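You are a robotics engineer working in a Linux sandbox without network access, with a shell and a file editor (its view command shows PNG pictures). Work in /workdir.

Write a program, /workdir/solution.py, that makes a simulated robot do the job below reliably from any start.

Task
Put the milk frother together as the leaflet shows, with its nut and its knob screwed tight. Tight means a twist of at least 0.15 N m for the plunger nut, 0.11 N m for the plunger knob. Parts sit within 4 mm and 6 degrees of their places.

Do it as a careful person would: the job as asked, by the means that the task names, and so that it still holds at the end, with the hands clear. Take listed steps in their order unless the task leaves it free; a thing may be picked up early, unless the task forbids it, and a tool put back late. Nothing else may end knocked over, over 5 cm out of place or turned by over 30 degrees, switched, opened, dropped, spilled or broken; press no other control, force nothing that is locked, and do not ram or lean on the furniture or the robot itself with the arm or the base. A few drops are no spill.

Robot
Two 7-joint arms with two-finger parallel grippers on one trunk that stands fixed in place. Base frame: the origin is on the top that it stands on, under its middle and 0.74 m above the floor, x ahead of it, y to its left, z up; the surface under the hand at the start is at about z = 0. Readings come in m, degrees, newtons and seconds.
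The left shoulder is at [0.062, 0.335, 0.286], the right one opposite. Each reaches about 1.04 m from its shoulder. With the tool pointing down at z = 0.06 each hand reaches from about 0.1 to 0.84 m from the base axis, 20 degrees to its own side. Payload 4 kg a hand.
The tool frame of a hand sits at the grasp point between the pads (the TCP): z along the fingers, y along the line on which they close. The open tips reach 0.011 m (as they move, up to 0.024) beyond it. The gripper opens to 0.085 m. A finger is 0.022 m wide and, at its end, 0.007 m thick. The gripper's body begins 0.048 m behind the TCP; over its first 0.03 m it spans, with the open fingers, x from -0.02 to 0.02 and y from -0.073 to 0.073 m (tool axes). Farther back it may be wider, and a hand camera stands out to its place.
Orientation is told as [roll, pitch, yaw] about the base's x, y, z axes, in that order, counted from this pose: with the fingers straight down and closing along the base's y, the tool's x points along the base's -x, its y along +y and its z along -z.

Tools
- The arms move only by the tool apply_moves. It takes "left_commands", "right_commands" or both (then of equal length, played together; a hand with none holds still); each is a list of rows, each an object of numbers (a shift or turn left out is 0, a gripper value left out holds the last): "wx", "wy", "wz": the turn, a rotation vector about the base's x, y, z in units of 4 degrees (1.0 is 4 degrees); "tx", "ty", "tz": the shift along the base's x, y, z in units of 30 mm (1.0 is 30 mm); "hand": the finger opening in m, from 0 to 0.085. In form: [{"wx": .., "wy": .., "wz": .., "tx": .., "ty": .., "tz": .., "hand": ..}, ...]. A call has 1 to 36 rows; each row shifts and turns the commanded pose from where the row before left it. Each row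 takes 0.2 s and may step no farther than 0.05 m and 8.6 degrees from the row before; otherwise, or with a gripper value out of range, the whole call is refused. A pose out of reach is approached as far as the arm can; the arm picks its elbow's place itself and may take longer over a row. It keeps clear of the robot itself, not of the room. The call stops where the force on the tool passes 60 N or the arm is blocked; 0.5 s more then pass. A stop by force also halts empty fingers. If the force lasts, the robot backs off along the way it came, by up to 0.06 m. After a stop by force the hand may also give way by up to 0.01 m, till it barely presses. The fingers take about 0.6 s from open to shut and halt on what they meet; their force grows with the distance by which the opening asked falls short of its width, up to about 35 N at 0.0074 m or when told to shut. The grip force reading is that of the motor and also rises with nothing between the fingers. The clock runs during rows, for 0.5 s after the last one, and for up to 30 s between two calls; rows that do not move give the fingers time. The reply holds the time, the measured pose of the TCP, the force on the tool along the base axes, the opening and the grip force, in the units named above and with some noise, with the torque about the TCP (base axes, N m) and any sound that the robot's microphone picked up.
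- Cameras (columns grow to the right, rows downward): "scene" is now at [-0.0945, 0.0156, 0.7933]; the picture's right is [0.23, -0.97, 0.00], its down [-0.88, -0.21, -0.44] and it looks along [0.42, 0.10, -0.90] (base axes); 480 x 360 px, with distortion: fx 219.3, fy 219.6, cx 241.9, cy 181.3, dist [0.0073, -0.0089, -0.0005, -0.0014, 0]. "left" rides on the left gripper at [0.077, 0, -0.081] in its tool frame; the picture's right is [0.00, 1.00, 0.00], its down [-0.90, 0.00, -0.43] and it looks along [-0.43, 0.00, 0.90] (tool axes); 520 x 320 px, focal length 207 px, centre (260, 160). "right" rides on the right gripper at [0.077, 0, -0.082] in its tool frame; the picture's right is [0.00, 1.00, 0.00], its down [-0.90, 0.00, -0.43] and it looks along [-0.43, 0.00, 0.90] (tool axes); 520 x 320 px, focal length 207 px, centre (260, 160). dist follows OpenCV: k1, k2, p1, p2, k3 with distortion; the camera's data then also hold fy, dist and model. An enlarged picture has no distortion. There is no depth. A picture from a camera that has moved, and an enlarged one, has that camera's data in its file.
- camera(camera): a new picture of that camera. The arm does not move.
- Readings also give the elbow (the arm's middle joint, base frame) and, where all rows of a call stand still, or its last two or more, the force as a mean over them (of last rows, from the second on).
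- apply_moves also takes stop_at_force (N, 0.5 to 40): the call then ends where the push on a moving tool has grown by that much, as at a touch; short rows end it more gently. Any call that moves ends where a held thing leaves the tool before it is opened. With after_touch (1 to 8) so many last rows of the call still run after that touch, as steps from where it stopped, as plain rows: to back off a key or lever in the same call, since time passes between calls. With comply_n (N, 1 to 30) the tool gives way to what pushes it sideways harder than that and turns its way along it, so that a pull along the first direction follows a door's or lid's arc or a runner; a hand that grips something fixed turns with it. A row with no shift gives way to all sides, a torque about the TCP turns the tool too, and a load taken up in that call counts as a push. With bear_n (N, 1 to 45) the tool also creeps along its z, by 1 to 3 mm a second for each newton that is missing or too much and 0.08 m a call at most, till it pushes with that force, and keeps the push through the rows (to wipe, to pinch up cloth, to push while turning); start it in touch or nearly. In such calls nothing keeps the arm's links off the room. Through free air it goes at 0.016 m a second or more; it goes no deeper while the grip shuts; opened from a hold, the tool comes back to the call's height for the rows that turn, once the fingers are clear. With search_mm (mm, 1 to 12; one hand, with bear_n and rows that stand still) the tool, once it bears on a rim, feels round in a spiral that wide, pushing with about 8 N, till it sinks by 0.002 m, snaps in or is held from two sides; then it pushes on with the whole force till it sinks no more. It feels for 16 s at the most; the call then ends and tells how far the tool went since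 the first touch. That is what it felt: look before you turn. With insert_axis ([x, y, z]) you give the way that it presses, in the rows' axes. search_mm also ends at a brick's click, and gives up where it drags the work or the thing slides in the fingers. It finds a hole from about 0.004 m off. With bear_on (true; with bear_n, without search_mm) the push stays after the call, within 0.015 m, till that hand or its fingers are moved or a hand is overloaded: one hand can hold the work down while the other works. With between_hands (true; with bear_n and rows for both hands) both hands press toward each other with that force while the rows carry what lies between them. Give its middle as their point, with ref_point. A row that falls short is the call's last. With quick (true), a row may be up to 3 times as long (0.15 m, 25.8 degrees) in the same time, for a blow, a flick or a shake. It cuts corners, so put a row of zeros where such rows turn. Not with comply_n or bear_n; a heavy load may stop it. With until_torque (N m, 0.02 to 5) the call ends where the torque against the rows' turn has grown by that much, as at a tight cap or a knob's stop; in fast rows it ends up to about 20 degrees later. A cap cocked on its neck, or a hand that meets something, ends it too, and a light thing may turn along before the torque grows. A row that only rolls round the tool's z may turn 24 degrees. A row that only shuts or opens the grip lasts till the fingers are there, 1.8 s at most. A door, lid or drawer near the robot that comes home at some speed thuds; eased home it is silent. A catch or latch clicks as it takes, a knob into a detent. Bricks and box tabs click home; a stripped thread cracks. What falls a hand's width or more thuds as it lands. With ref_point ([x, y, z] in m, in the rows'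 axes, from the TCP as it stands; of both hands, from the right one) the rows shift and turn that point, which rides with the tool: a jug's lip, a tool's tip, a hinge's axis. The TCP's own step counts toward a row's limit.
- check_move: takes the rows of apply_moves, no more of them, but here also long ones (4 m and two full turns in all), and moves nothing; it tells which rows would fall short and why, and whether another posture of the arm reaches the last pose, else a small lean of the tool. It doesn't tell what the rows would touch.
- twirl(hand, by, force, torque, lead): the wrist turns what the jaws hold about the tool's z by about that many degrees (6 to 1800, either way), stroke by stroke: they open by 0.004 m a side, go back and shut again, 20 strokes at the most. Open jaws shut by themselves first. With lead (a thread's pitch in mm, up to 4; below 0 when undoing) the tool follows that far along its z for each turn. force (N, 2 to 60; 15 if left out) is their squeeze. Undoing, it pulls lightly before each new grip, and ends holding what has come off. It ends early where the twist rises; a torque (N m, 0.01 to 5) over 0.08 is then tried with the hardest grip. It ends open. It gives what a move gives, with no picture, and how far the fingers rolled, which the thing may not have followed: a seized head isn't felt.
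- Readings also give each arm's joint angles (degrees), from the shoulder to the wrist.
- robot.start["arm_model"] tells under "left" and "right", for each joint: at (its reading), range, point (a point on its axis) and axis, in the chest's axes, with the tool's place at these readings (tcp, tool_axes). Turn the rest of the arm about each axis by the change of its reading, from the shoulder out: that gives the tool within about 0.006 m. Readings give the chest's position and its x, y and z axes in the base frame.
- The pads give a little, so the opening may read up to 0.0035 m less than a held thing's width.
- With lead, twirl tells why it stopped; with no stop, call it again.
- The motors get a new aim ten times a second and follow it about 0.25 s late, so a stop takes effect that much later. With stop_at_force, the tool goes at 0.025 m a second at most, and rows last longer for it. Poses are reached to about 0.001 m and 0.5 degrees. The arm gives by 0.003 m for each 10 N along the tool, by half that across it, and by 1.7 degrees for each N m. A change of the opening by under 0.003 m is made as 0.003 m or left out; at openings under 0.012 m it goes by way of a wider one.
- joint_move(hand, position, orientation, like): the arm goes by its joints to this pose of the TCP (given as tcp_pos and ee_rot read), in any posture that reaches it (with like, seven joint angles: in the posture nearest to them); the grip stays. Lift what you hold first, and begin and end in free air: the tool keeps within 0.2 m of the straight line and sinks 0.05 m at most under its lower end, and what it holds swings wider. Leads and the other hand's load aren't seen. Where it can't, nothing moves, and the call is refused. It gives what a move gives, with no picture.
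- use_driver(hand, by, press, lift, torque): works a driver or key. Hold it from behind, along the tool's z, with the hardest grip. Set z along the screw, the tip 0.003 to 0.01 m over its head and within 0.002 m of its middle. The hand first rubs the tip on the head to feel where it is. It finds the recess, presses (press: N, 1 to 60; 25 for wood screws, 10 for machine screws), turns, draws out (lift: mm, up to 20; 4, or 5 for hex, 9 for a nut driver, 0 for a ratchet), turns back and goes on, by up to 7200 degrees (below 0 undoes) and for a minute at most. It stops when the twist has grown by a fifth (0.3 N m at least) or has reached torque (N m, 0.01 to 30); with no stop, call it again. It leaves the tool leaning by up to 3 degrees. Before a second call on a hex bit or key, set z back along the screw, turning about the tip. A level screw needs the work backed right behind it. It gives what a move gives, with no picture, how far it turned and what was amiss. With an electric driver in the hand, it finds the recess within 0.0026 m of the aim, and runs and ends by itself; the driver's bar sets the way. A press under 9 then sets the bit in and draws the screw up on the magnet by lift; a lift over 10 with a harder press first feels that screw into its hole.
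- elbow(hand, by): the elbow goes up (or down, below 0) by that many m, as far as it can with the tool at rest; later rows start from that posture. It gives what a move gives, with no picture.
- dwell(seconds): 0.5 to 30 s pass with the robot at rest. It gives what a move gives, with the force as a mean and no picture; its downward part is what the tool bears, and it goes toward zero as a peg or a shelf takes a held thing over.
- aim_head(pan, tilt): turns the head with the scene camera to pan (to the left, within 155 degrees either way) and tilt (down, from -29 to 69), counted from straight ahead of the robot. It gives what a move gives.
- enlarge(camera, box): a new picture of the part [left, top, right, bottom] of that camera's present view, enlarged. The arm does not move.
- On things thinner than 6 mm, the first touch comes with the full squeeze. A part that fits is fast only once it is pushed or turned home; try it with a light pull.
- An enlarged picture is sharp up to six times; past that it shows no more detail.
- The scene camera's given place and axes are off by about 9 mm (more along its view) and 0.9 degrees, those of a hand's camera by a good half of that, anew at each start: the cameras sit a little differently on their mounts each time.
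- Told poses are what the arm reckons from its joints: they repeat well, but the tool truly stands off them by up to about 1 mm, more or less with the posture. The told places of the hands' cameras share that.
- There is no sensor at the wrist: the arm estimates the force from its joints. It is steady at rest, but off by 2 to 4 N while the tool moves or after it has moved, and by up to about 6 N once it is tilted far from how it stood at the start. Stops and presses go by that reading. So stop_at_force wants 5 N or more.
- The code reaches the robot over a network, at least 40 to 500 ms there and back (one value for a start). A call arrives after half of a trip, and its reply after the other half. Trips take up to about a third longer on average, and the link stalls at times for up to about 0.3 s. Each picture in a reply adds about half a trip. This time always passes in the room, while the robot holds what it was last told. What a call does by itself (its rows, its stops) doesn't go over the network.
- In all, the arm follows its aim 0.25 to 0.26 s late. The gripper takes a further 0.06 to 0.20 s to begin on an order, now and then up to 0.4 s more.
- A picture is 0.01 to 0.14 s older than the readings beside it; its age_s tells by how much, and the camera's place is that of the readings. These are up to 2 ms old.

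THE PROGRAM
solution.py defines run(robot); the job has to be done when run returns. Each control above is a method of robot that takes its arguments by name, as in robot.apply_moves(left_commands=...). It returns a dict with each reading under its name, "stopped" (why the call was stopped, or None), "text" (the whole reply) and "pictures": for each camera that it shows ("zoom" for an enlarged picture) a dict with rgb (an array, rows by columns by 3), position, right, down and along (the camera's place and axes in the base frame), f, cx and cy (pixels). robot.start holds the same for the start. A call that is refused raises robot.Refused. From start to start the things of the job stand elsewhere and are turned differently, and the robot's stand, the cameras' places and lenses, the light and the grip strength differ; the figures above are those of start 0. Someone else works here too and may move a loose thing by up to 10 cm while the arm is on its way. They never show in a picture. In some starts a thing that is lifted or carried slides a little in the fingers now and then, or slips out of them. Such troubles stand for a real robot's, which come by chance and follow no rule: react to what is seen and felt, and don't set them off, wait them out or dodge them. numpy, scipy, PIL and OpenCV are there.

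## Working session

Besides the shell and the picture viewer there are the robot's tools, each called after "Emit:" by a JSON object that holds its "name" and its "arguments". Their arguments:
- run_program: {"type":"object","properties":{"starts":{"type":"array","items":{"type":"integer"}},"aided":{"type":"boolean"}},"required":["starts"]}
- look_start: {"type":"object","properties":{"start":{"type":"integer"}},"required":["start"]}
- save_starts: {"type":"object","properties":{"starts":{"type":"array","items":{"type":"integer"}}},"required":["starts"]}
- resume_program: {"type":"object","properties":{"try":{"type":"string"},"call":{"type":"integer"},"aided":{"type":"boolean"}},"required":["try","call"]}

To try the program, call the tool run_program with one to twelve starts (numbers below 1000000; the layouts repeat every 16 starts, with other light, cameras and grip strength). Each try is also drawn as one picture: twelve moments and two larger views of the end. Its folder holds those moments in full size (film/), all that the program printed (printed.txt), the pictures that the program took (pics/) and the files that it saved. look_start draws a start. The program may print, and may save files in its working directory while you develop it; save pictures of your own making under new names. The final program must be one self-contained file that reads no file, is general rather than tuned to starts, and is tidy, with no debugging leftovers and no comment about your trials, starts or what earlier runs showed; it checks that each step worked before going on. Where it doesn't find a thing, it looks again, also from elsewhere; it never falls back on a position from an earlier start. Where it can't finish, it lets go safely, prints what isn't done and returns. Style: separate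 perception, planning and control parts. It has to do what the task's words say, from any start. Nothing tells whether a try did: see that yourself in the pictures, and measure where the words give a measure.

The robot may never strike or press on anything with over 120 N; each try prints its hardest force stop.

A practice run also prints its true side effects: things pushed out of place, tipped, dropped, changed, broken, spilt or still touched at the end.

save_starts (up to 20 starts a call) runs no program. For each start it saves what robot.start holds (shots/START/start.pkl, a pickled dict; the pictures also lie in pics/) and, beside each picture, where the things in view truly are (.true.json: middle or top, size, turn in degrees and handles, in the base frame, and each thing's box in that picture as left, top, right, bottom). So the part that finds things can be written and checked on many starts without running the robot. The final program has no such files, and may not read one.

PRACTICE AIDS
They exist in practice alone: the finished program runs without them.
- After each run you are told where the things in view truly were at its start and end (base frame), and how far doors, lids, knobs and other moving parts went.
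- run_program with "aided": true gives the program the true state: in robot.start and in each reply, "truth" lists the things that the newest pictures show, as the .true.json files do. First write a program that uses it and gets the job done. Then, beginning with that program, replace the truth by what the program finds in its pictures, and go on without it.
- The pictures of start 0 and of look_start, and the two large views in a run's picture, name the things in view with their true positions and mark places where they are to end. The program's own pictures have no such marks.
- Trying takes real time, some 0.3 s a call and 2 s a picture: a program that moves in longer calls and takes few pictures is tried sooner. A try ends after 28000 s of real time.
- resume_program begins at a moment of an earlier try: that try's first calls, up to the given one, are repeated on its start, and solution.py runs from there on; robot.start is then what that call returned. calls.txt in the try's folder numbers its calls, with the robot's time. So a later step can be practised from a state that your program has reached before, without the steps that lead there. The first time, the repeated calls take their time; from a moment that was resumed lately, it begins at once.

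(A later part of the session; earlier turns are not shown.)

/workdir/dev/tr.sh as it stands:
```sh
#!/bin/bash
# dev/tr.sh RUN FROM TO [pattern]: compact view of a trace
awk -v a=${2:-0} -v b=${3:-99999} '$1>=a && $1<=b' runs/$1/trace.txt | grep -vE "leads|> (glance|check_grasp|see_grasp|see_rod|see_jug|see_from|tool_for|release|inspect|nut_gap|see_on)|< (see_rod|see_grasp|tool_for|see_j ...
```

```bash
cd /workdir && W=200 dev/tr.sh 031_start73 505 620 | grep -v "truth \(coarse\|fine\|sieve\)" | cut -c1-170 | head -120
```

```text
 505 889.2  go right [360.7 154.4 274] tilt 179.9 | at [360.8 154 273.9] tilt 179.9 open 0.0412 grip 0.3 F [-2.4 -1.2 -0.6] Tz -0.07 q [41 43 -40 58 26 87 156]
 506 889.2 standing lid [309.2 154.9 107] moved [1.7 0.4 -0] score 0.83 truth centre [0.309, 0.154, 0.121] yaw -166.0
 507 890.2  grip right 0.042 | at [360.5 154 274] tilt 179.9 open 0.0412 grip 0.0 F [-2.5 -1.2 -0.6] Tz -0.07 q [41 43 -40 58 26 87 156]
 507 890.2 > see_knob right
 508 890.2 standing knob [309.9 155.2 158.3] moved [0.6 1.1 2.3] score 0.90 truth centre [0.31, 0.154, 0.171] yaw 116.0
 508 890.2 < see_knob -> [309.9 155.2 158.3] cpu 0.2
 510 893.5  go right [309.9 155.2 186.3] tilt 180.0 | at [309.7 155.1 186.3] tilt 179.9 open 0.0412 grip 0.1 F [-1.1 0.5 -1.4] Tz -0.01 q [43 43 -38 74 26 71 148]
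 510 893.5 > turn_knob right
 511 894.6  grip right 0 | at [309.7 155.2 186.4] tilt 179.9 open 0.0296 grip 44.0 F [-0.9 0.4 -1.1] Tz -0.01 q [43 43 -38 74 26 71 148]
 513 903.4 * truth plunger [0.309, 0.155, 0.089] -78.0 [0.066, 0.066, 0.15]
 513 903.4 * truth plunger nut [0.309, 0.156, 0.058] -82.0 [0.026, 0.026, 0.014]
 513 903.4 * truth plunger knob [0.309, 0.155, 0.171] 175.0 [0.03, 0.03, 0.026]
 514 904.1 * truth plunger knob [0.309, 0.155, 0.17] 166.0 [0.03, 0.03, 0.026]
 514 904.1  spin right -0.0009 | at [309.1 155.9 185.6] tilt 179.9 open 0.0296 grip 43.8 F [-0.3 0.2 2] Tz 0.11 q [83 41 38 77 -25 71 -124]
 515 905.1  grip right 0.0416 | at [309.4 154.9 183.6] tilt 179.9 open 0.0420 grip 0.0 F [-0.9 -0.2 -0.2] Tz 0.19 q [83 41 37 77 -25 70 -124]
 515 905.1 > see_knob_round right [309.9 155.2 158.3]
 516 908.7  spin right 0 | at [309.7 154.7 183.7] tilt 179.9 open 0.0420 grip 0.0 F [-2.1 -1.1 0] Tz 0.1 q [67 38 8 76 -5 67 -15]
 518 913.6  spin right 0 | at [309.8 155 184] tilt 179.8 open 0.0420 grip 0.1 F [-1.7 -0.9 -0.8] Tz -0.11 q [43 43 -37 75 25 70 139]
 519 913.6 standing knob [309.7 156.4 157.5] moved [-0.2 1.2 -0.8] score 0.54 truth centre [0.309, 0.156, 0.17] yaw 167.0
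 519 913.6 < see_knob_round -> [309.7 156.4 157.5] cpu 0.5
 522 917.3  go right [309.7 156.4 185.5] tilt 180.0 | at [310.1 157.5 186] tilt 179.9 open 0.0420 grip 0.2 F [-1.9 -1 -0.6] Tz -0.1 q [44 43 -36 74 26 71 139]
 522 917.3 > turn_knob right
 523 918.2  grip right 0 | at [310.2 157.4 186.1] tilt 179.9 open 0.0296 grip 43.7 F [-1.7 -1.3 -0.3] Tz -0.09 q [44 43 -36 74 26 71 139]
 525 927.0 * truth frother jug [0.321, 0.144, 0.063] -138.0 [0.078, 0.116, 0.105]
 525 927.0 * truth plunger [0.309, 0.158, 0.09] -87.0 [0.066, 0.066, 0.15]
 525 927.0 * truth frother lid [0.309, 0.158, 0.121] -170.0 [0.082, 0.082, 0.027]
 525 927.0 * truth plunger nut [0.309, 0.158, 0.058] -91.0 [0.026, 0.026, 0.014]
 525 927.0 * truth plunger knob [0.31, 0.156, 0.17] -134.0 [0.03, 0.03, 0.026]
 525 927.0  spin right -0.0009 | at [309.2 157.6 185.7] tilt 179.6 open 0.0296 grip 43.1 F [-1.6 0.4 3.7] Tz 0.06 q [83 41 38 76 -26 71 -124]
 526 928.4 * truth plunger knob [0.309, 0.159, 0.17] -134.0 [0.03, 0.03, 0.026]
 526 928.4  grip right 0.0416 | at [309.4 157.7 183.6] tilt 179.9 open 0.0420 grip 0.1 F [-1.1 0 0.2] Tz 0.13 q [83 41 38 76 -26 71 -124]
 526 928.4 > see_knob_round right [309.7 156.4 157.5]
 527 932.0  spin right 0 | at [309.9 156.8 184.3] tilt 179.7 open 0.0420 grip 0.0 F [-1.8 0.1 -1] Tz 0.06 q [67 38 8 76 -5 67 -15]
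 529 936.9  spin right 0 | at [310.2 157 183.6] tilt 179.6 open 0.0420 grip 0.1 F [-1.5 0.7 -0.8] Tz 0.13 q [44 43 -37 75 26 70 139]
 530 936.9 standing knob [309.5 159.5 156.9] moved [-0.2 3.2 -0.7] score 0.53 truth centre [0.309, 0.159, 0.17] yaw -134.0
 530 936.9 < see_knob_round -> [309.5 159.5 156.9] cpu 0.5
 533 940.5  go right [309.5 159.5 184.9] tilt 180.0 | at [309.8 159.7 184.4] tilt 179.6 open 0.0420 grip 0.2 F [-2.3 0.7 -0.4] Tz 0.05 q [44 43 -37 74 26 70 139]
 533 940.5 > turn_knob right
 534 942.2  grip right 0 | at [309.9 159.6 184.4] tilt 179.6 open 0.0296 grip 43.4 F [-2.1 0.5 -0.3] Tz 0.05 q [44 43 -37 74 26 70 139]
 536 951.0 * truth frother jug [0.32, 0.146, 0.063] -145.0 [0.078, 0.116, 0.105]
 536 951.0 * truth plunger [0.311, 0.16, 0.089] -97.0 [0.066, 0.066, 0.15]
 536 951.0 * truth frother lid [0.31, 0.16, 0.121] -175.0 [0.082, 0.082, 0.027]
 536 951.0 * truth plunger nut [0.311, 0.161, 0.058] -101.0 [0.026, 0.026, 0.014]
 536 951.0 * truth plunger knob [0.311, 0.159, 0.169] -75.0 [0.03, 0.03, 0.026]
 536 951.0  spin right -0.0009 | at [310 160.2 184] tilt 179.5 open 0.0296 grip 43.9 F [-2 -0.6 2.6] Tz 0.03 q [83 41 38 76 -26 71 -124]
 537 952.0 * truth plunger knob [0.311, 0.161, 0.169] -75.0 [0.03, 0.03, 0.026]
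 537 952.0  grip right 0.0416 | at [310.2 159.6 182.2] tilt 179.7 open 0.0412 grip 0.0 F [-0.9 -1 -1.1] Tz 0.0 q [83 42 38 76 -26 71 -124]
 537 952.0 > see_knob_round right [309.5 159.5 156.9]
 538 955.8  spin right 0 | at [309.7 158.8 182.3] tilt 179.7 open 0.0412 grip 0.1 F [-1.3 -0.4 -1.3] Tz 0.11 q [67 38 7 75 -5 67 -16]
 540 960.6  spin right 0 | at [310.3 159.7 182.6] tilt 179.4 open 0.0412 grip 0.1 F [-1.4 0 -0.7] Tz 0.01 q [44 43 -36 75 25 70 140]
 541 960.6 standing knob [311 161.9 155.7] moved [1.5 2.4 -1.2] score 0.54 truth centre [0.311, 0.161, 0.169] yaw -75.0
 541 960.6 < see_knob_round -> [311 161.9 155.7] cpu 0.3
 543 963.2  go right [311 161.9 183.7] tilt 180.0 | at [311.1 162 183.5] tilt 179.8 open 0.0412 grip 0.0 F [-1 -0.4 -0.3] Tz -0.03 q [44 44 -36 73 25 71 140]
 543 963.2 > turn_knob right
 544 964.4  grip right 0 | at [311.2 161.7 183.6] tilt 179.8 open 0.0296 grip 43.8 F [-0.9 -0.7 0.9] Tz -0.1 q [44 44 -36 73 26 71 140]
 546 973.1 * truth frother jug [0.32, 0.147, 0.063] -147.0 [0.078, 0.116, 0.105]
 546 973.1 * truth plunger [0.311, 0.163, 0.089] -101.0 [0.066, 0.066, 0.15]
 546 973.1 * truth frother lid [0.31, 0.162, 0.121] -177.0 [0.082, 0.082, 0.027]
 546 973.1 * truth plunger nut [0.311, 0.163, 0.058] -105.0 [0.026, 0.026, 0.014]
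 546 973.1 * truth plunger knob [0.312, 0.162, 0.168] -17.0 [0.03, 0.03, 0.026]
 546 973.1  spin right -0.0009 | at [311.2 162.2 183.1] tilt 179.6 open 0.0296 grip 43.9 F [-1.7 0.8 3] Tz -0.04 q [84 42 39 76 -27 71 -124]
 547 974.3  grip right 0.0416 | at [311.4 162.2 181.8] tilt 179.8 open 0.0416 grip 0.0 F [-0.7 -0.4 -0.5] Tz -0.03 q [84 42 39 76 -27 71 -124]
 547 974.3 > see_knob_round right [311 161.9 155.7]
 548 977.9  spin right 0 | at [312 162.3 182.1] tilt 179.8 open 0.0416 grip 0.1 F [-0.9 -0.7 -0.1] Tz 0.01 q [67 39 8 74 -6 68 -15]
 550 982.8  spin right 0 | at [312.4 161.4 182] tilt 179.9 open 0.0416 grip 0.0 F [-1.3 0.9 -0.5] Tz -0.04 q [44 44 -36 73 26 71 140]
 551 982.8 standing knob [311.6 164 154.5] moved [0.5 2.1 -1.2] score 0.53 truth centre [0.311, 0.163, 0.168] yaw -17.0
 551 982.8 < see_knob_round -> [311.6 164 154.5] cpu 0.5
 553 985.5  go right [311.6 164 182.5] tilt 180.0 | at [311.6 164 182.7] tilt 179.9 open 0.0412 grip 0.0 F [-0.7 0.1 -1.3] Tz -0.02 q [45 44 -36 73 26 71 139]
 553 985.5 > turn_knob right
 554 986.6  grip right 0 | at [312 164 182.8] tilt 179.9 open 0.0296 grip 43.9 F [0.2 0.3 -1] Tz -0.04 q [45 44 -36 73 26 71 140]
 556 995.4 * truth frother jug [0.321, 0.146, 0.063] -161.0 [0.078, 0.116, 0.105]
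 556 995.4 * truth plunger [0.313, 0.162, 0.089] -125.0 [0.066, 0.066, 0.15]
 556 995.4 * truth frother lid [0.314, 0.163, 0.121] 173.0 [0.082, 0.082, 0.027]
 556 995.4 * truth plunger nut [0.313, 0.162, 0.058] -129.0 [0.026, 0.026, 0.014]
 556 995.4 * truth plunger knob [0.313, 0.162, 0.167] 41.0 [0.03, 0.03, 0.026]
 556 995.4  spin right -0.0009 | at [311.9 164.4 182.1] tilt 179.9 open 0.0296 grip 43.1 F [0.3 -0.5 1.3] Tz 0.07 q [83 42 39 75 -26 72 -125]
 557 996.4  grip right 0.0416 | at [312.2 164.3 180.9] tilt 179.9 open 0.0420 grip 0.2 F [-0.5 -0.5 0.1] Tz 0.04 q [83 43 39 75 -26 72 -125]
 557 996.4 > see_knob_round right [311.6 164 154.5]
 558 1000.0  spin right 0 | at [312.1 164.7 181.5] tilt 179.7 open 0.0420 grip 0.0 F [-1.9 0.1 -1.2] Tz -0.01 q [67 39 8 74 -5 68 -16]
 560 1004.8  spin right 0 | at [311.9 164.6 180.7] tilt 179.9 open 0.0420 grip 0.1 F [-0.6 -0.7 -0.7] Tz 0.08 q [44 44 -36 73 26 71 140]
 561 1004.8 standing knob [314.2 163.1 154.2] moved [2.6 -0.9 -0.3] score 0.54 truth centre [0.314, 0.163, 0.167] yaw 41.0
 561 1004.8 < see_knob_round -> [314.2 163.1 154.2] cpu 0.4
 564 1008.5  go right [314.2 163.1 182.2] tilt 180.0 | at [313.7 163.7 183] tilt 180.0 open 0.0420 grip 0.1 F [-1.2 -1.1 -1] Tz -0.07 q [44 44 -36 72 26 71 140]
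 564 1008.5 > turn_knob right
 565 1010.2  grip right 0 | at [314.2 164 183] tilt 179.9 open 0.0296 grip 43.8 F [-0.6 -0.9 -0.6] Tz -0.01 q [44 44 -36 72 26 72 140]
 567 1018.9 * truth plunger [0.315, 0.163, 0.089] -142.0 [0.066, 0.066, 0.15]
 567 1018.9 * truth plunger nut [0.315, 0.163, 0.058] -146.0 [0.026, 0.026, 0.014]
 567 1018.9 * truth plunger knob [0.315, 0.163, 0.166] 98.0 [0.03, 0.03, 0.026]
 567 1018.9  spin right -0.0009 | at [314.8 163.5 181.9] tilt 179.8 open 0.0296 grip 44.3 F [-0.5 -0.9 2.2] Tz 0.0 q [82 43 38 74 -26 72 -125]
 568 1020.1  grip right 0.0416 | at [314.6 164.3 180.8] tilt 179.8 open 0.0412 grip 0.0 F [-0.5 -1.2 0.2] Tz 0.0 q [82 43 38 74 -26 72 -125]
 568 1020.1 > see_knob_round right [314.2 163.1 154.2]
 569 1023.7  spin right 0 | at [314.9 163.8 181.2] tilt 179.8 open 0.0412 grip 0.1 F [-1.1 1.1 -0.4] Tz -0.04 q [67 39 7 74 -5 68 -15]
 571 1028.5  spin right 0 | at [314 163.5 180.4] tilt 179.6 open 0.0412 grip 0.1 F [-0.5 -0.3 0.4] Tz 0.09 q [44 44 -37 73 26 70 140]
 572 1028.5 standing knob [315.5 163.5 153.3] moved [1.3 0.4 -0.9] score 0.53 truth centre [0.315, 0.163, 0.166] yaw 98.0
 572 1028.5 < see_knob_round -> [315.5 163.5 153.3] cpu 0.4
 575 1032.1  go right [315.5 163.5 181.3] tilt 180.0 | at [315.8 164 180.7] tilt 179.8 open 0.0412 grip 0.1 F [-2 0.2 0] Tz 0.08 q [45 44 -35 72 25 71 141]
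 575 1032.1 > turn_knob right
 576 1033.1  grip right 0 | at [315.9 164 180.8] tilt 179.8 open 0.0296 grip 44.3 F [-1.8 -0.1 0.6] Tz 0.06 q [45 44 -35 72 25 71 141]
 578 1041.9 * truth frother jug [0.321, 0.145, 0.063] -167.0 [0.078, 0.116, 0.105]
 578 1041.9 * truth plunger [0.316, 0.162, 0.089] 12.0 [0.066, 0.066, 0.15]
 578 1041.9 * truth frother lid [0.317, 0.163, 0.121] 167.0 [0.082, 0.082, 0.027]
 578 1041.9 * truth plunger nut [0.316, 0.162, 0.058] 8.0 [0.026, 0.026, 0.014]
 578 1041.9 * truth plunger knob [0.316, 0.162, 0.166] 156.0 [0.03, 0.03, 0.026]
 578 1041.9  spin right -0.0009 | at [315.8 163.7 180.5] tilt 179.8 open 0.0296 grip 44.1 F [-1.2 -0.6 4.5] Tz 0.04 q [82 43 38 75 -26 71 -125]
 579 1043.3  grip right 0.0416 | at [315.8 163.5 180.2] tilt 179.8 open 0.0420 grip 0.0 F [-1.6 -0.1 0] Tz 0.01 q [82 43 38 75 -26 71 -125]
 579 1043.3 > see_knob_round right [315.5 163.5 153.3]
 580 1046.8  spin right 0 | at [315.3 163.8 178.5] tilt 179.8 open 0.0420 grip 0.0 F [-1.3 -0.4 0.3] Tz -0.03 q [67 39 8 74 -5 67 -15]
 582 1051.7  spin right 0 | at [315.2 163.6 179] tilt 179.7 open 0.0420 grip 0.1 F [-0.3 -0.7 -0.6] Tz -0.11 q [44 44 -37 73 26 71 140]
 583 1051.7 standing knob [316.6 163 153.2] moved [1.1 -0.5 -0.1] score 0.53 truth centre [0.316, 0.162, 0.166] yaw 156.0
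 583 1051.7 < see_knob_round -> [316.6 163 153.2] cpu 0.4
 586 1055.4  go right [316.6 163 181.2] tilt 180.0 | at [317.6 162.4 181.3] tilt 179.8 open 0.0420 grip 0.0 F [0 -0.1 -0.8] Tz -0.1 q [44 44 -37 73 26 71 140]
 586 1055.4 > turn_knob right
 587 1056.5  grip right 0 | at [317.6 162.8 181.4] tilt 179.8 open 0.0296 grip 43.6 F [0.5 0.3 -0.3] Tz -0.01 q [44 44 -36 72 26 72 140]
 589 1065.3 * truth frother jug [0.321, 0.144, 0.063] -172.0 [0.078, 0.116, 0.105]
 589 1065.3 * truth plunger [0.318, 0.161, 0.089] 70.0 [0.066, 0.066, 0.15]
 589 1065.3 * truth frother lid [0.318, 0.163, 0.121] 162.0 [0.082, 0.082, 0.027]
 589 1065.3 * truth plunger nut [0.318, 0.161, 0.058] 66.0 [0.026, 0.026, 0.014]
 589 1065.3 * truth plunger knob [0.318, 0.161, 0.166] -147.0 [0.03, 0.03, 0.026]
 589 1065.3  spin right -0.0009 | at [317.7 162.6 181.3] tilt 179.5 open 0.0296 grip 43.7 F [0.4 -0.6 4.1] Tz 0.02 q [82 42 37 75 -25 70 -125]
 590 1066.7  grip right 0.0416 | at [317.7 162.4 181.1] tilt 179.6 open 0.0412 grip 0.1 F [-0.8 -0.5 -0.7] Tz -0.06 q [82 42 37 75 -25 70 -125]
```

```bash
cd /workdir && W=190 dev/tr.sh 031_start76 46 110 | grep -v "grip left\|grip right" | cut -c1-175 | head -120
```

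```text
 47 89.7 * truth plunger [0.42, 0.18, 0.241] -136.0 [0.066, 0.066, 0.15]
 47 89.7  go left [418.3 179.7 310] tilt 180.0 | at [418.5 179.8 311.6] tilt 179.9 open 0.0053 grip 25.4 F [-1 0.1 -2.1] Tz -0.15 q [21 12 -2 93 0 76 -82]
 48 89.7 held plunger [419.5 181 165.9] tilt 0.4 in tool [1.3 0 145.7] tilt 179.6 moved [0.2 -0.4 -0.3] score 0.69 truth centre [0.42, 0.18, 0.241] yaw -136.0
 48 89.7 start topple it Plan(left 4 [-38 19 0 115 -50 87 -39])
 49 94.3 * truth plunger [0.405, 0.232, 0.273] -107.0 [0.066, 0.066, 0.15]
 49 94.3  swing left [394.7 291.5 310] tilt 119.7 | at [394.8 291.6 310.1] tilt 119.9 open 0.0053 grip 25.8 F [1.6 -2 -1.8] Tz -0.03 q [-38 19 1 115 -50 87 -39]
 50 97.8 * truth plunger [0.405, 0.232, 0.079] -107.0 [0.066, 0.066, 0.15]
 50 97.8  go left [394.7 291.5 115.9] tilt 119.7 | at [394.7 291.3 116.1] tilt 119.7 open 0.0053 grip 25.0 F [2.2 -1.9 -0.7] Tz -0.03 q [-38 46 0 123 -57 66 -11]
 51 99.4 * truth plunger [0.395, 0.27, 0.028] 168.0 [0.066, 0.066, 0.15]
 52 102.1  go left [381.7 364.2 310] tilt 119.7 | at [381.7 364.8 310] tilt 119.8 open 0.0851 grip 0.1 F [2.7 -3.2 -1.6] Tz -0.14 q [-44 24 6 108 -45 96 -35]
 52 102.1 TROUBLE toppled on purpose
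 52 102.1 > let_go
 52 102.1 > lose plunger
 52 102.1 > peer
 52 102.1 start look into the jug Plan(right 1 [55 31 0 71 0 78 125])
 53 104.2  swing right [356.9 102.3 274] tilt 180.0 | at [356.4 102.6 274.1] tilt 179.9 open 0.0851 grip 0.0 F [0.8 -1 -0.1] Tz -0.03 q [55 31 -1 71 1 78 124]
 54 104.2 rim [321.5 142.6 115] share 0.62 mount [0 0 -0] truth centre [0.336, 0.129, 0.063] yaw -135.0
 54 104.2 < peer -> right cpu 0.2
 54 104.2 > in_place right plunger
 55 104.2 standing rod end [318.5 137.2 14] moved [-2.9 -5.4 -0] score 0.17 truth centre [0.395, 0.27, 0.028] yaw 168.0
 55 104.2 TROUBLE the tip of the rod is not in view
 55 104.2 TROUBLE the tip of the rod is not in view
 55 104.2 < in_place -> False cpu 0.1
 55 104.2 < rest left array(34, 4) -> Plan(left 3 [-15 6 0 90 -0 84 -45]) cpu 0.1
 55 104.2 start rest Plan(left 3 [-15 6 0 90 -0 84 -45])
 56 108.4  swing left [407.7 423.2 360] tilt 180.0 | at [407.7 423 360.2] tilt 179.9 open 0.0851 grip 0.1 F [-0.2 -1 -0.6] Tz -0.02 q [-17 7 -3 90 0 84 -45]
 56 108.4 < rest right array(34, 4) -> Plan(right 1 [50 6 0 90 0 84 130]) cpu 0.1
 56 108.4 start rest Plan(right 1 [50 6 0 90 0 84 130])
 57 110.6  swing right [291.4 -54.2 360] tilt 180.0 | at [291.4 -54.7 360] tilt 179.7 open 0.0851 grip 0.0 F [1.2 0.7 -1.9] Tz -0.05 q [47 6 -3 90 0 84 130]
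 57 110.6 > fit plunger .
 57 110.6 > pick plunger (left, right)
 57 110.6 > approach plunger (left, right)
 58 110.6 > see_toppled  array(315, 315, 3)
 58 110.6 < see_toppled -> True cpu 2.2
 58 110.6 toppled [419 198.3 41.7] tilt 100.3 truth centre [0.395, 0.27, 0.028] yaw 168.0
 60 110.6 start reach the plunger Plan(left 19 [-35 30 0 89 -36 100 -59])
 61 120.6  swing left [423.3 363.1 310] tilt 127.8 | at [423.7 363 310] tilt 127.9 open 0.0851 grip 0.1 F [1.1 -1.4 -0.7] Tz -0.11 q [-34 30 1 89 -36 101 -59]
 63 122.1 > see_toppled  array(210, 210, 3)
 63 122.1 < see_toppled -> False cpu 0.8
 64 126.0  go left [423.3 363.1 93.3] tilt 127.8 | at [422.8 363.4 92.8] tilt 127.6 open 0.0255 grip 0.0 F [2.4 -0.7 0] Tz -0.13 q [-34 51 2 99 -38 76 -40]
 65 126.0 lying plunger [419.8 6.8 9.4] tilt 4.0 score 0.25 truth centre [0.395, 0.27, 0.028] yaw 168.0
 66 126.0 > see_toppled  array(200, 200, 3)
 66 126.0 < see_toppled -> True cpu 1.2
 66 126.0 toppled [402.3 423.1 41.7] tilt 98.1 truth centre [0.395, 0.27, 0.028] yaw 168.0
 67 131.4  go left [422.8 363.4 240] tilt 127.6 | at [423.3 363.2 240.5] tilt 127.7 open 0.0255 grip 0.0 F [2 -0.7 -0.4] Tz -0.32 q [-33 35 2 94 -36 92 -52]
 67 131.4 < rest left array(782, 4) -> Plan(left 2 [-35 6 0 90 -0 84 -85]) cpu 0.1
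 67 131.4 start make room Plan(left 2 [-35 6 0 90 -0 84 -85])
 68 135.3  swing left [354.9 536.5 360] tilt 180.0 | at [354.5 536.9 360.3] tilt 179.9 open 0.0255 grip 0.0 F [0.8 0.1 -1] Tz -0.13 q [-33 6 3 90 -0 84 -84]
 68 135.3 start reach the plunger Plan(right 20 [42 36 0 76 -56 53 70])
 69 139.3  swing right [413.3 260.7 310] tilt 130.0 | at [412.9 260.8 310] tilt 129.8 open 0.0851 grip 0.0 F [-3.1 2.6 -1.5] Tz -0.07 q [42 36 -0 77 -56 53 70]
 72 144.2  go right [413.3 260.7 99.6] tilt 130.0 | at [413.7 260.8 100] tilt 130.2 open 0.0260 grip 0.0 F [-3.1 1.3 -0.7] Tz -0.09 q [36 54 -11 87 -72 36 102]
 73 144.2 lying plunger [394.5 448.6 10] tilt 0.0 score 0.09 truth centre [0.395, 0.27, 0.028] yaw 168.0
 74 144.2 > see_toppled  array(200, 200, 3)
 74 144.2 < see_toppled -> True cpu 1.3
 74 144.2 toppled [399.8 207.7 32] tilt 100.1 truth centre [0.395, 0.27, 0.028] yaw 168.0
 75 148.7  go right [413.7 260.8 240] tilt 130.2 | at [413.3 261 240] tilt 130.2 open 0.0260 grip 0.0 F [-3.2 2 -0.2] Tz -0.06 q [40 40 -4 82 -60 46 80]
 75 148.7 < rest right array(782, 4) -> Plan(right 4 [50 -4 0 112 0 72 70]) cpu 0.2
 75 148.7 start make room Plan(right 4 [50 -4 0 112 0 72 70])
 76 153.9  swing right [233.6 -123.2 300] tilt 180.0 | at [233.7 -123.4 300.3] tilt 179.7 open 0.0260 grip 0.0 F [0.1 0.3 -1] Tz -0.08 q [48 -4 -1 112 -0 72 71]
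 76 153.9 start reach the plunger Plan(left 19 [-43 20 0 103 -38 92 -42])
 77 157.0  swing left [382.6 370.6 310] tilt 129.9 | at [382.5 370.1 309.4] tilt 129.9 open 0.0255 grip 0.1 F [1 -0.3 -0.4] Tz -0.04 q [-44 20 -2 104 -38 91 -42]
 80 161.0  go left [382.6 370.6 86.8] tilt 129.9 | at [382 370.9 86.7] tilt 129.6 open 0.0255 grip 0.1 F [1.4 -1.7 -0.1] Tz -0.03 q [-44 46 -2 115 -42 63 -18]
 81 161.0 lying plunger [413.5 92.5 10] tilt 0.0 score 0.32 truth centre [0.395, 0.27, 0.028] yaw 168.0
 82 161.0 > see_toppled  array(200, 200, 3)
 82 161.0 < see_toppled -> True cpu 1.3
 82 161.0 toppled [380.6 428.2 41.9] tilt 96.9 truth centre [0.395, 0.27, 0.028] yaw 168.0
 83 166.9  go left [382 370.9 240] tilt 129.6 | at [382.3 370.3 240.6] tilt 129.7 open 0.0255 grip 0.0 F [1.9 -1.4 -0.6] Tz -0.16 q [-43 26 -0 109 -38 82 -34]
 83 166.9 < rest left array(782, 4) -> Plan(left 2 [-35 6 0 90 -0 84 -25]) cpu 0.2
 83 166.9 start make room Plan(left 2 [-35 6 0 90 -0 84 -25])
 84 171.1  swing left [354.9 536.5 360] tilt 180.0 | at [354.9 536.4 360.1] tilt 179.8 open 0.0255 grip 0.1 F [0.6 -1.7 -1.6] Tz -0.1 q [-35 6 0 90 -0 84 -24]
 84 171.1 start reach the plunger Plan(right 19 [44 32 0 85 -62 45 91])
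 85 175.1  swing right [397.7 262.3 310] tilt 128.1 | at [397.5 262.2 310.1] tilt 128.1 open 0.0260 grip 0.2 F [-3.7 2.9 0.3] Tz -0.12 q [43 32 -2 85 -61 44 91]
 88 179.4  go right [397.7 262.3 99.3] tilt 128.1 | at [397.4 262.6 98.5] tilt 128.2 open 0.0260 grip 0.0 F [-2 2.3 0.6] Tz 0.03 q [34 53 -15 94 -89 28 136]
 89 179.4 lying plunger [377.7 453.4 10] tilt 0.0 score 0.08 truth centre [0.395, 0.27, 0.028] yaw 168.0
 90 179.4 > see_toppled  array(200, 200, 3)
 90 179.4 < see_toppled -> False cpu 1.2
 90 179.4 > doubt plunger
 91 183.5  go right [397.4 262.6 240] tilt 128.2 | at [397.4 262.6 240.4] tilt 128.2 open 0.0260 grip 0.2 F [-3.9 0.4 0.7] Tz -0.18 q [40 37 -7 90 -68 37 104]
 92 183.5 > see_toppled  array(315, 315, 3)
 92 183.5 < see_toppled -> True cpu 1.9
 92 183.5 toppled [426.3 200.7 32.6] tilt 100.8 truth centre [0.395, 0.27, 0.028] yaw 168.0
 94 183.5 < rest right array(782, 4) -> Plan(right 4 [50 -4 0 112 0 72 70]) cpu 0.1
 94 183.5 start make room Plan(right 4 [50 -4 0 112 0 72 70])
 95 194.5  swing right [233.6 -123.2 300] tilt 180.0 | at [232.9 -123 300] tilt 179.9 open 0.0260 grip 0.2 F [0 2 -1.7] Tz 0.01 q [47 -4 -3 112 -0 72 70]
 95 194.5 start reach the plunger Plan(left 21 [-38 19 0 101 -38 88 -48])
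 96 197.3  swing left [409.3 357.9 310] tilt 134.2 | at [409 358.1 310.4] tilt 134.2 open 0.0255 grip 0.1 F [0.3 0.1 -0.6] Tz -0.09 q [-37 19 1 101 -38 89 -47]
 98 198.3 > see_toppled  array(210, 210, 3)
 98 198.3 < see_toppled -> True cpu 1.2
 98 198.3 toppled [402.5 180 31.1] tilt 102.0 truth centre [0.395, 0.27, 0.028] yaw 168.0
 98 198.3 start reach the plunger Plan(left 184 [-38 16 0 107 -39 87 -46])
 99 202.6  go left [383.6 338.2 310] tilt 133.0 | at [383.8 337.8 310] tilt 133.1 open 0.0255 grip 0.1 F [2 -0.9 -0.9] Tz -0.21 q [-37 15 1 107 -39 87 -46]
 99 202.6  swing left [383.6 338.2 310] tilt 133.0 | at [383.8 337.8 310] tilt 133.1 open 0.0255 grip 0.1 F [2 -0.9 -0.9] Tz -0.21 q [-37 15 1 107 -39 87 -46]
 102 206.6  go left [383.6 338.2 86.9] tilt 133.0 | at [382.8 338.1 86.7] tilt 132.9 open 0.0255 grip 0.0 F [0.8 -1.2 -0.1] Tz 0.16 q [-39 42 -1 120 -47 57 -18]
 103 206.6 lying plunger [411.4 93.2 10] tilt 0.0 score 0.27 truth centre [0.395, 0.27, 0.028] yaw 168.0
 104 206.6 > see_toppled  array(200, 200, 3)
 104 206.6 < see_toppled -> True cpu 1.2
 104 206.6 toppled [383.1 391.6 42.4] tilt 97.6 truth centre [0.395, 0.27, 0.028] yaw 168.0
 105 211.3  go left [382.8 338.1 240] tilt 132.9 | at [382.8 338.5 239.8] tilt 133.0 open 0.0255 grip 0.0 F [1.5 -1 -1.4] Tz -0.21 q [-38 22 1 114 -40 78 -37]
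 105 211.3 < rest left array(748, 4) -> Plan(left 2 [-35 6 0 90 -0 84 -25]) cpu 0.2
 105 211.3 start make room Plan(left 2 [-35 6 0 90 -0 84 -25])
 106 215.4  swing left [354.9 536.5 360] tilt 180.0 | at [354.9 536.8 360] tilt 179.9 open 0.0255 grip 0.0 F [0 -0.8 -0.5] Tz -0.13 q [-33 6 3 90 -0 84 -24]
 106 215.4 start reach the plunger Plan(right 21 [45 31 0 79 -44 50 75])
 107 218.7  swing right [400.5 238.1 310] tilt 137.4 | at [401.1 238.4 309.8] tilt 137.2 open 0.0260 grip 0.2 F [-1.9 0.9 -0.4] Tz 0.04 q [45 31 1 79 -45 50 76]
 110 222.9  go right [400.5 238.1 110.4] tilt 137.4 | at [400.5 238.1 110.2] tilt 137.4 open 0.0260 grip 0.1 F [-2.9 2.4 0.1] Tz 0.06 q [37 48 -13 92 -62 27 106]
```

```bash
cd /workdir; ls src dev runs | head -100; wc -l src/*
```

```text
dev:
build.sh
data_run.py
dbg_plan.py
dry.py
exp_head.py
fake.py
inject.py
ld.py
leadstat.py
lib0.py
m.png
m2.png
m3.png
mont.py
moved.py
ortho.py
plan_fallen.py
plan_test.py
recm.py
sheet.py
sheet0.png
sheet1.png
stub.py
su.py
t1.py
tight.py
tr.sh
trace.py
x.sh

runs:
002_start1
003_start1
004_start1
005_start1
006_start4
007_start4
008_start4
009_start4
010_start4
011_start4
012_start4
013_start4
014_start4
015_start4
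016_start4
017_start4
018_start4
019_start4
020_start4
021_start16
021_start17
021_start25
021_start29
022_start29
023_start29
024_start18
024_start19
024_start20
024_start21
024_start22
024_start23
024_start24
024_start26
024_start27
024_start28
024_start29
024_start31
025_start20
026_start20
026_start23
026_start26
026_start27
026_start29
027_start3
027_start4
028_start32
028_start33
028_start34
028_start36
028_start37
028_start38
028_start39
028_start41
029_start32
029_start35
029_start36
029_start37
029_start40
029_start41
029_start42
029_start43
029_start44
029_start45
029_start46
029_start47
030_start46
030_start49
030_start51
   136 src/a_geometry.py
   102 src/b_parts.py
   167 src/c1_find.py
   112 src/c2_fit.py
    36 src/c3_jug.py
    89 src/c4_places.py
   479 src/d_planning.py
   237 src/e_control.py
   313 src/f_lookout.py
   385 src/g_job.py
  2056 total
```

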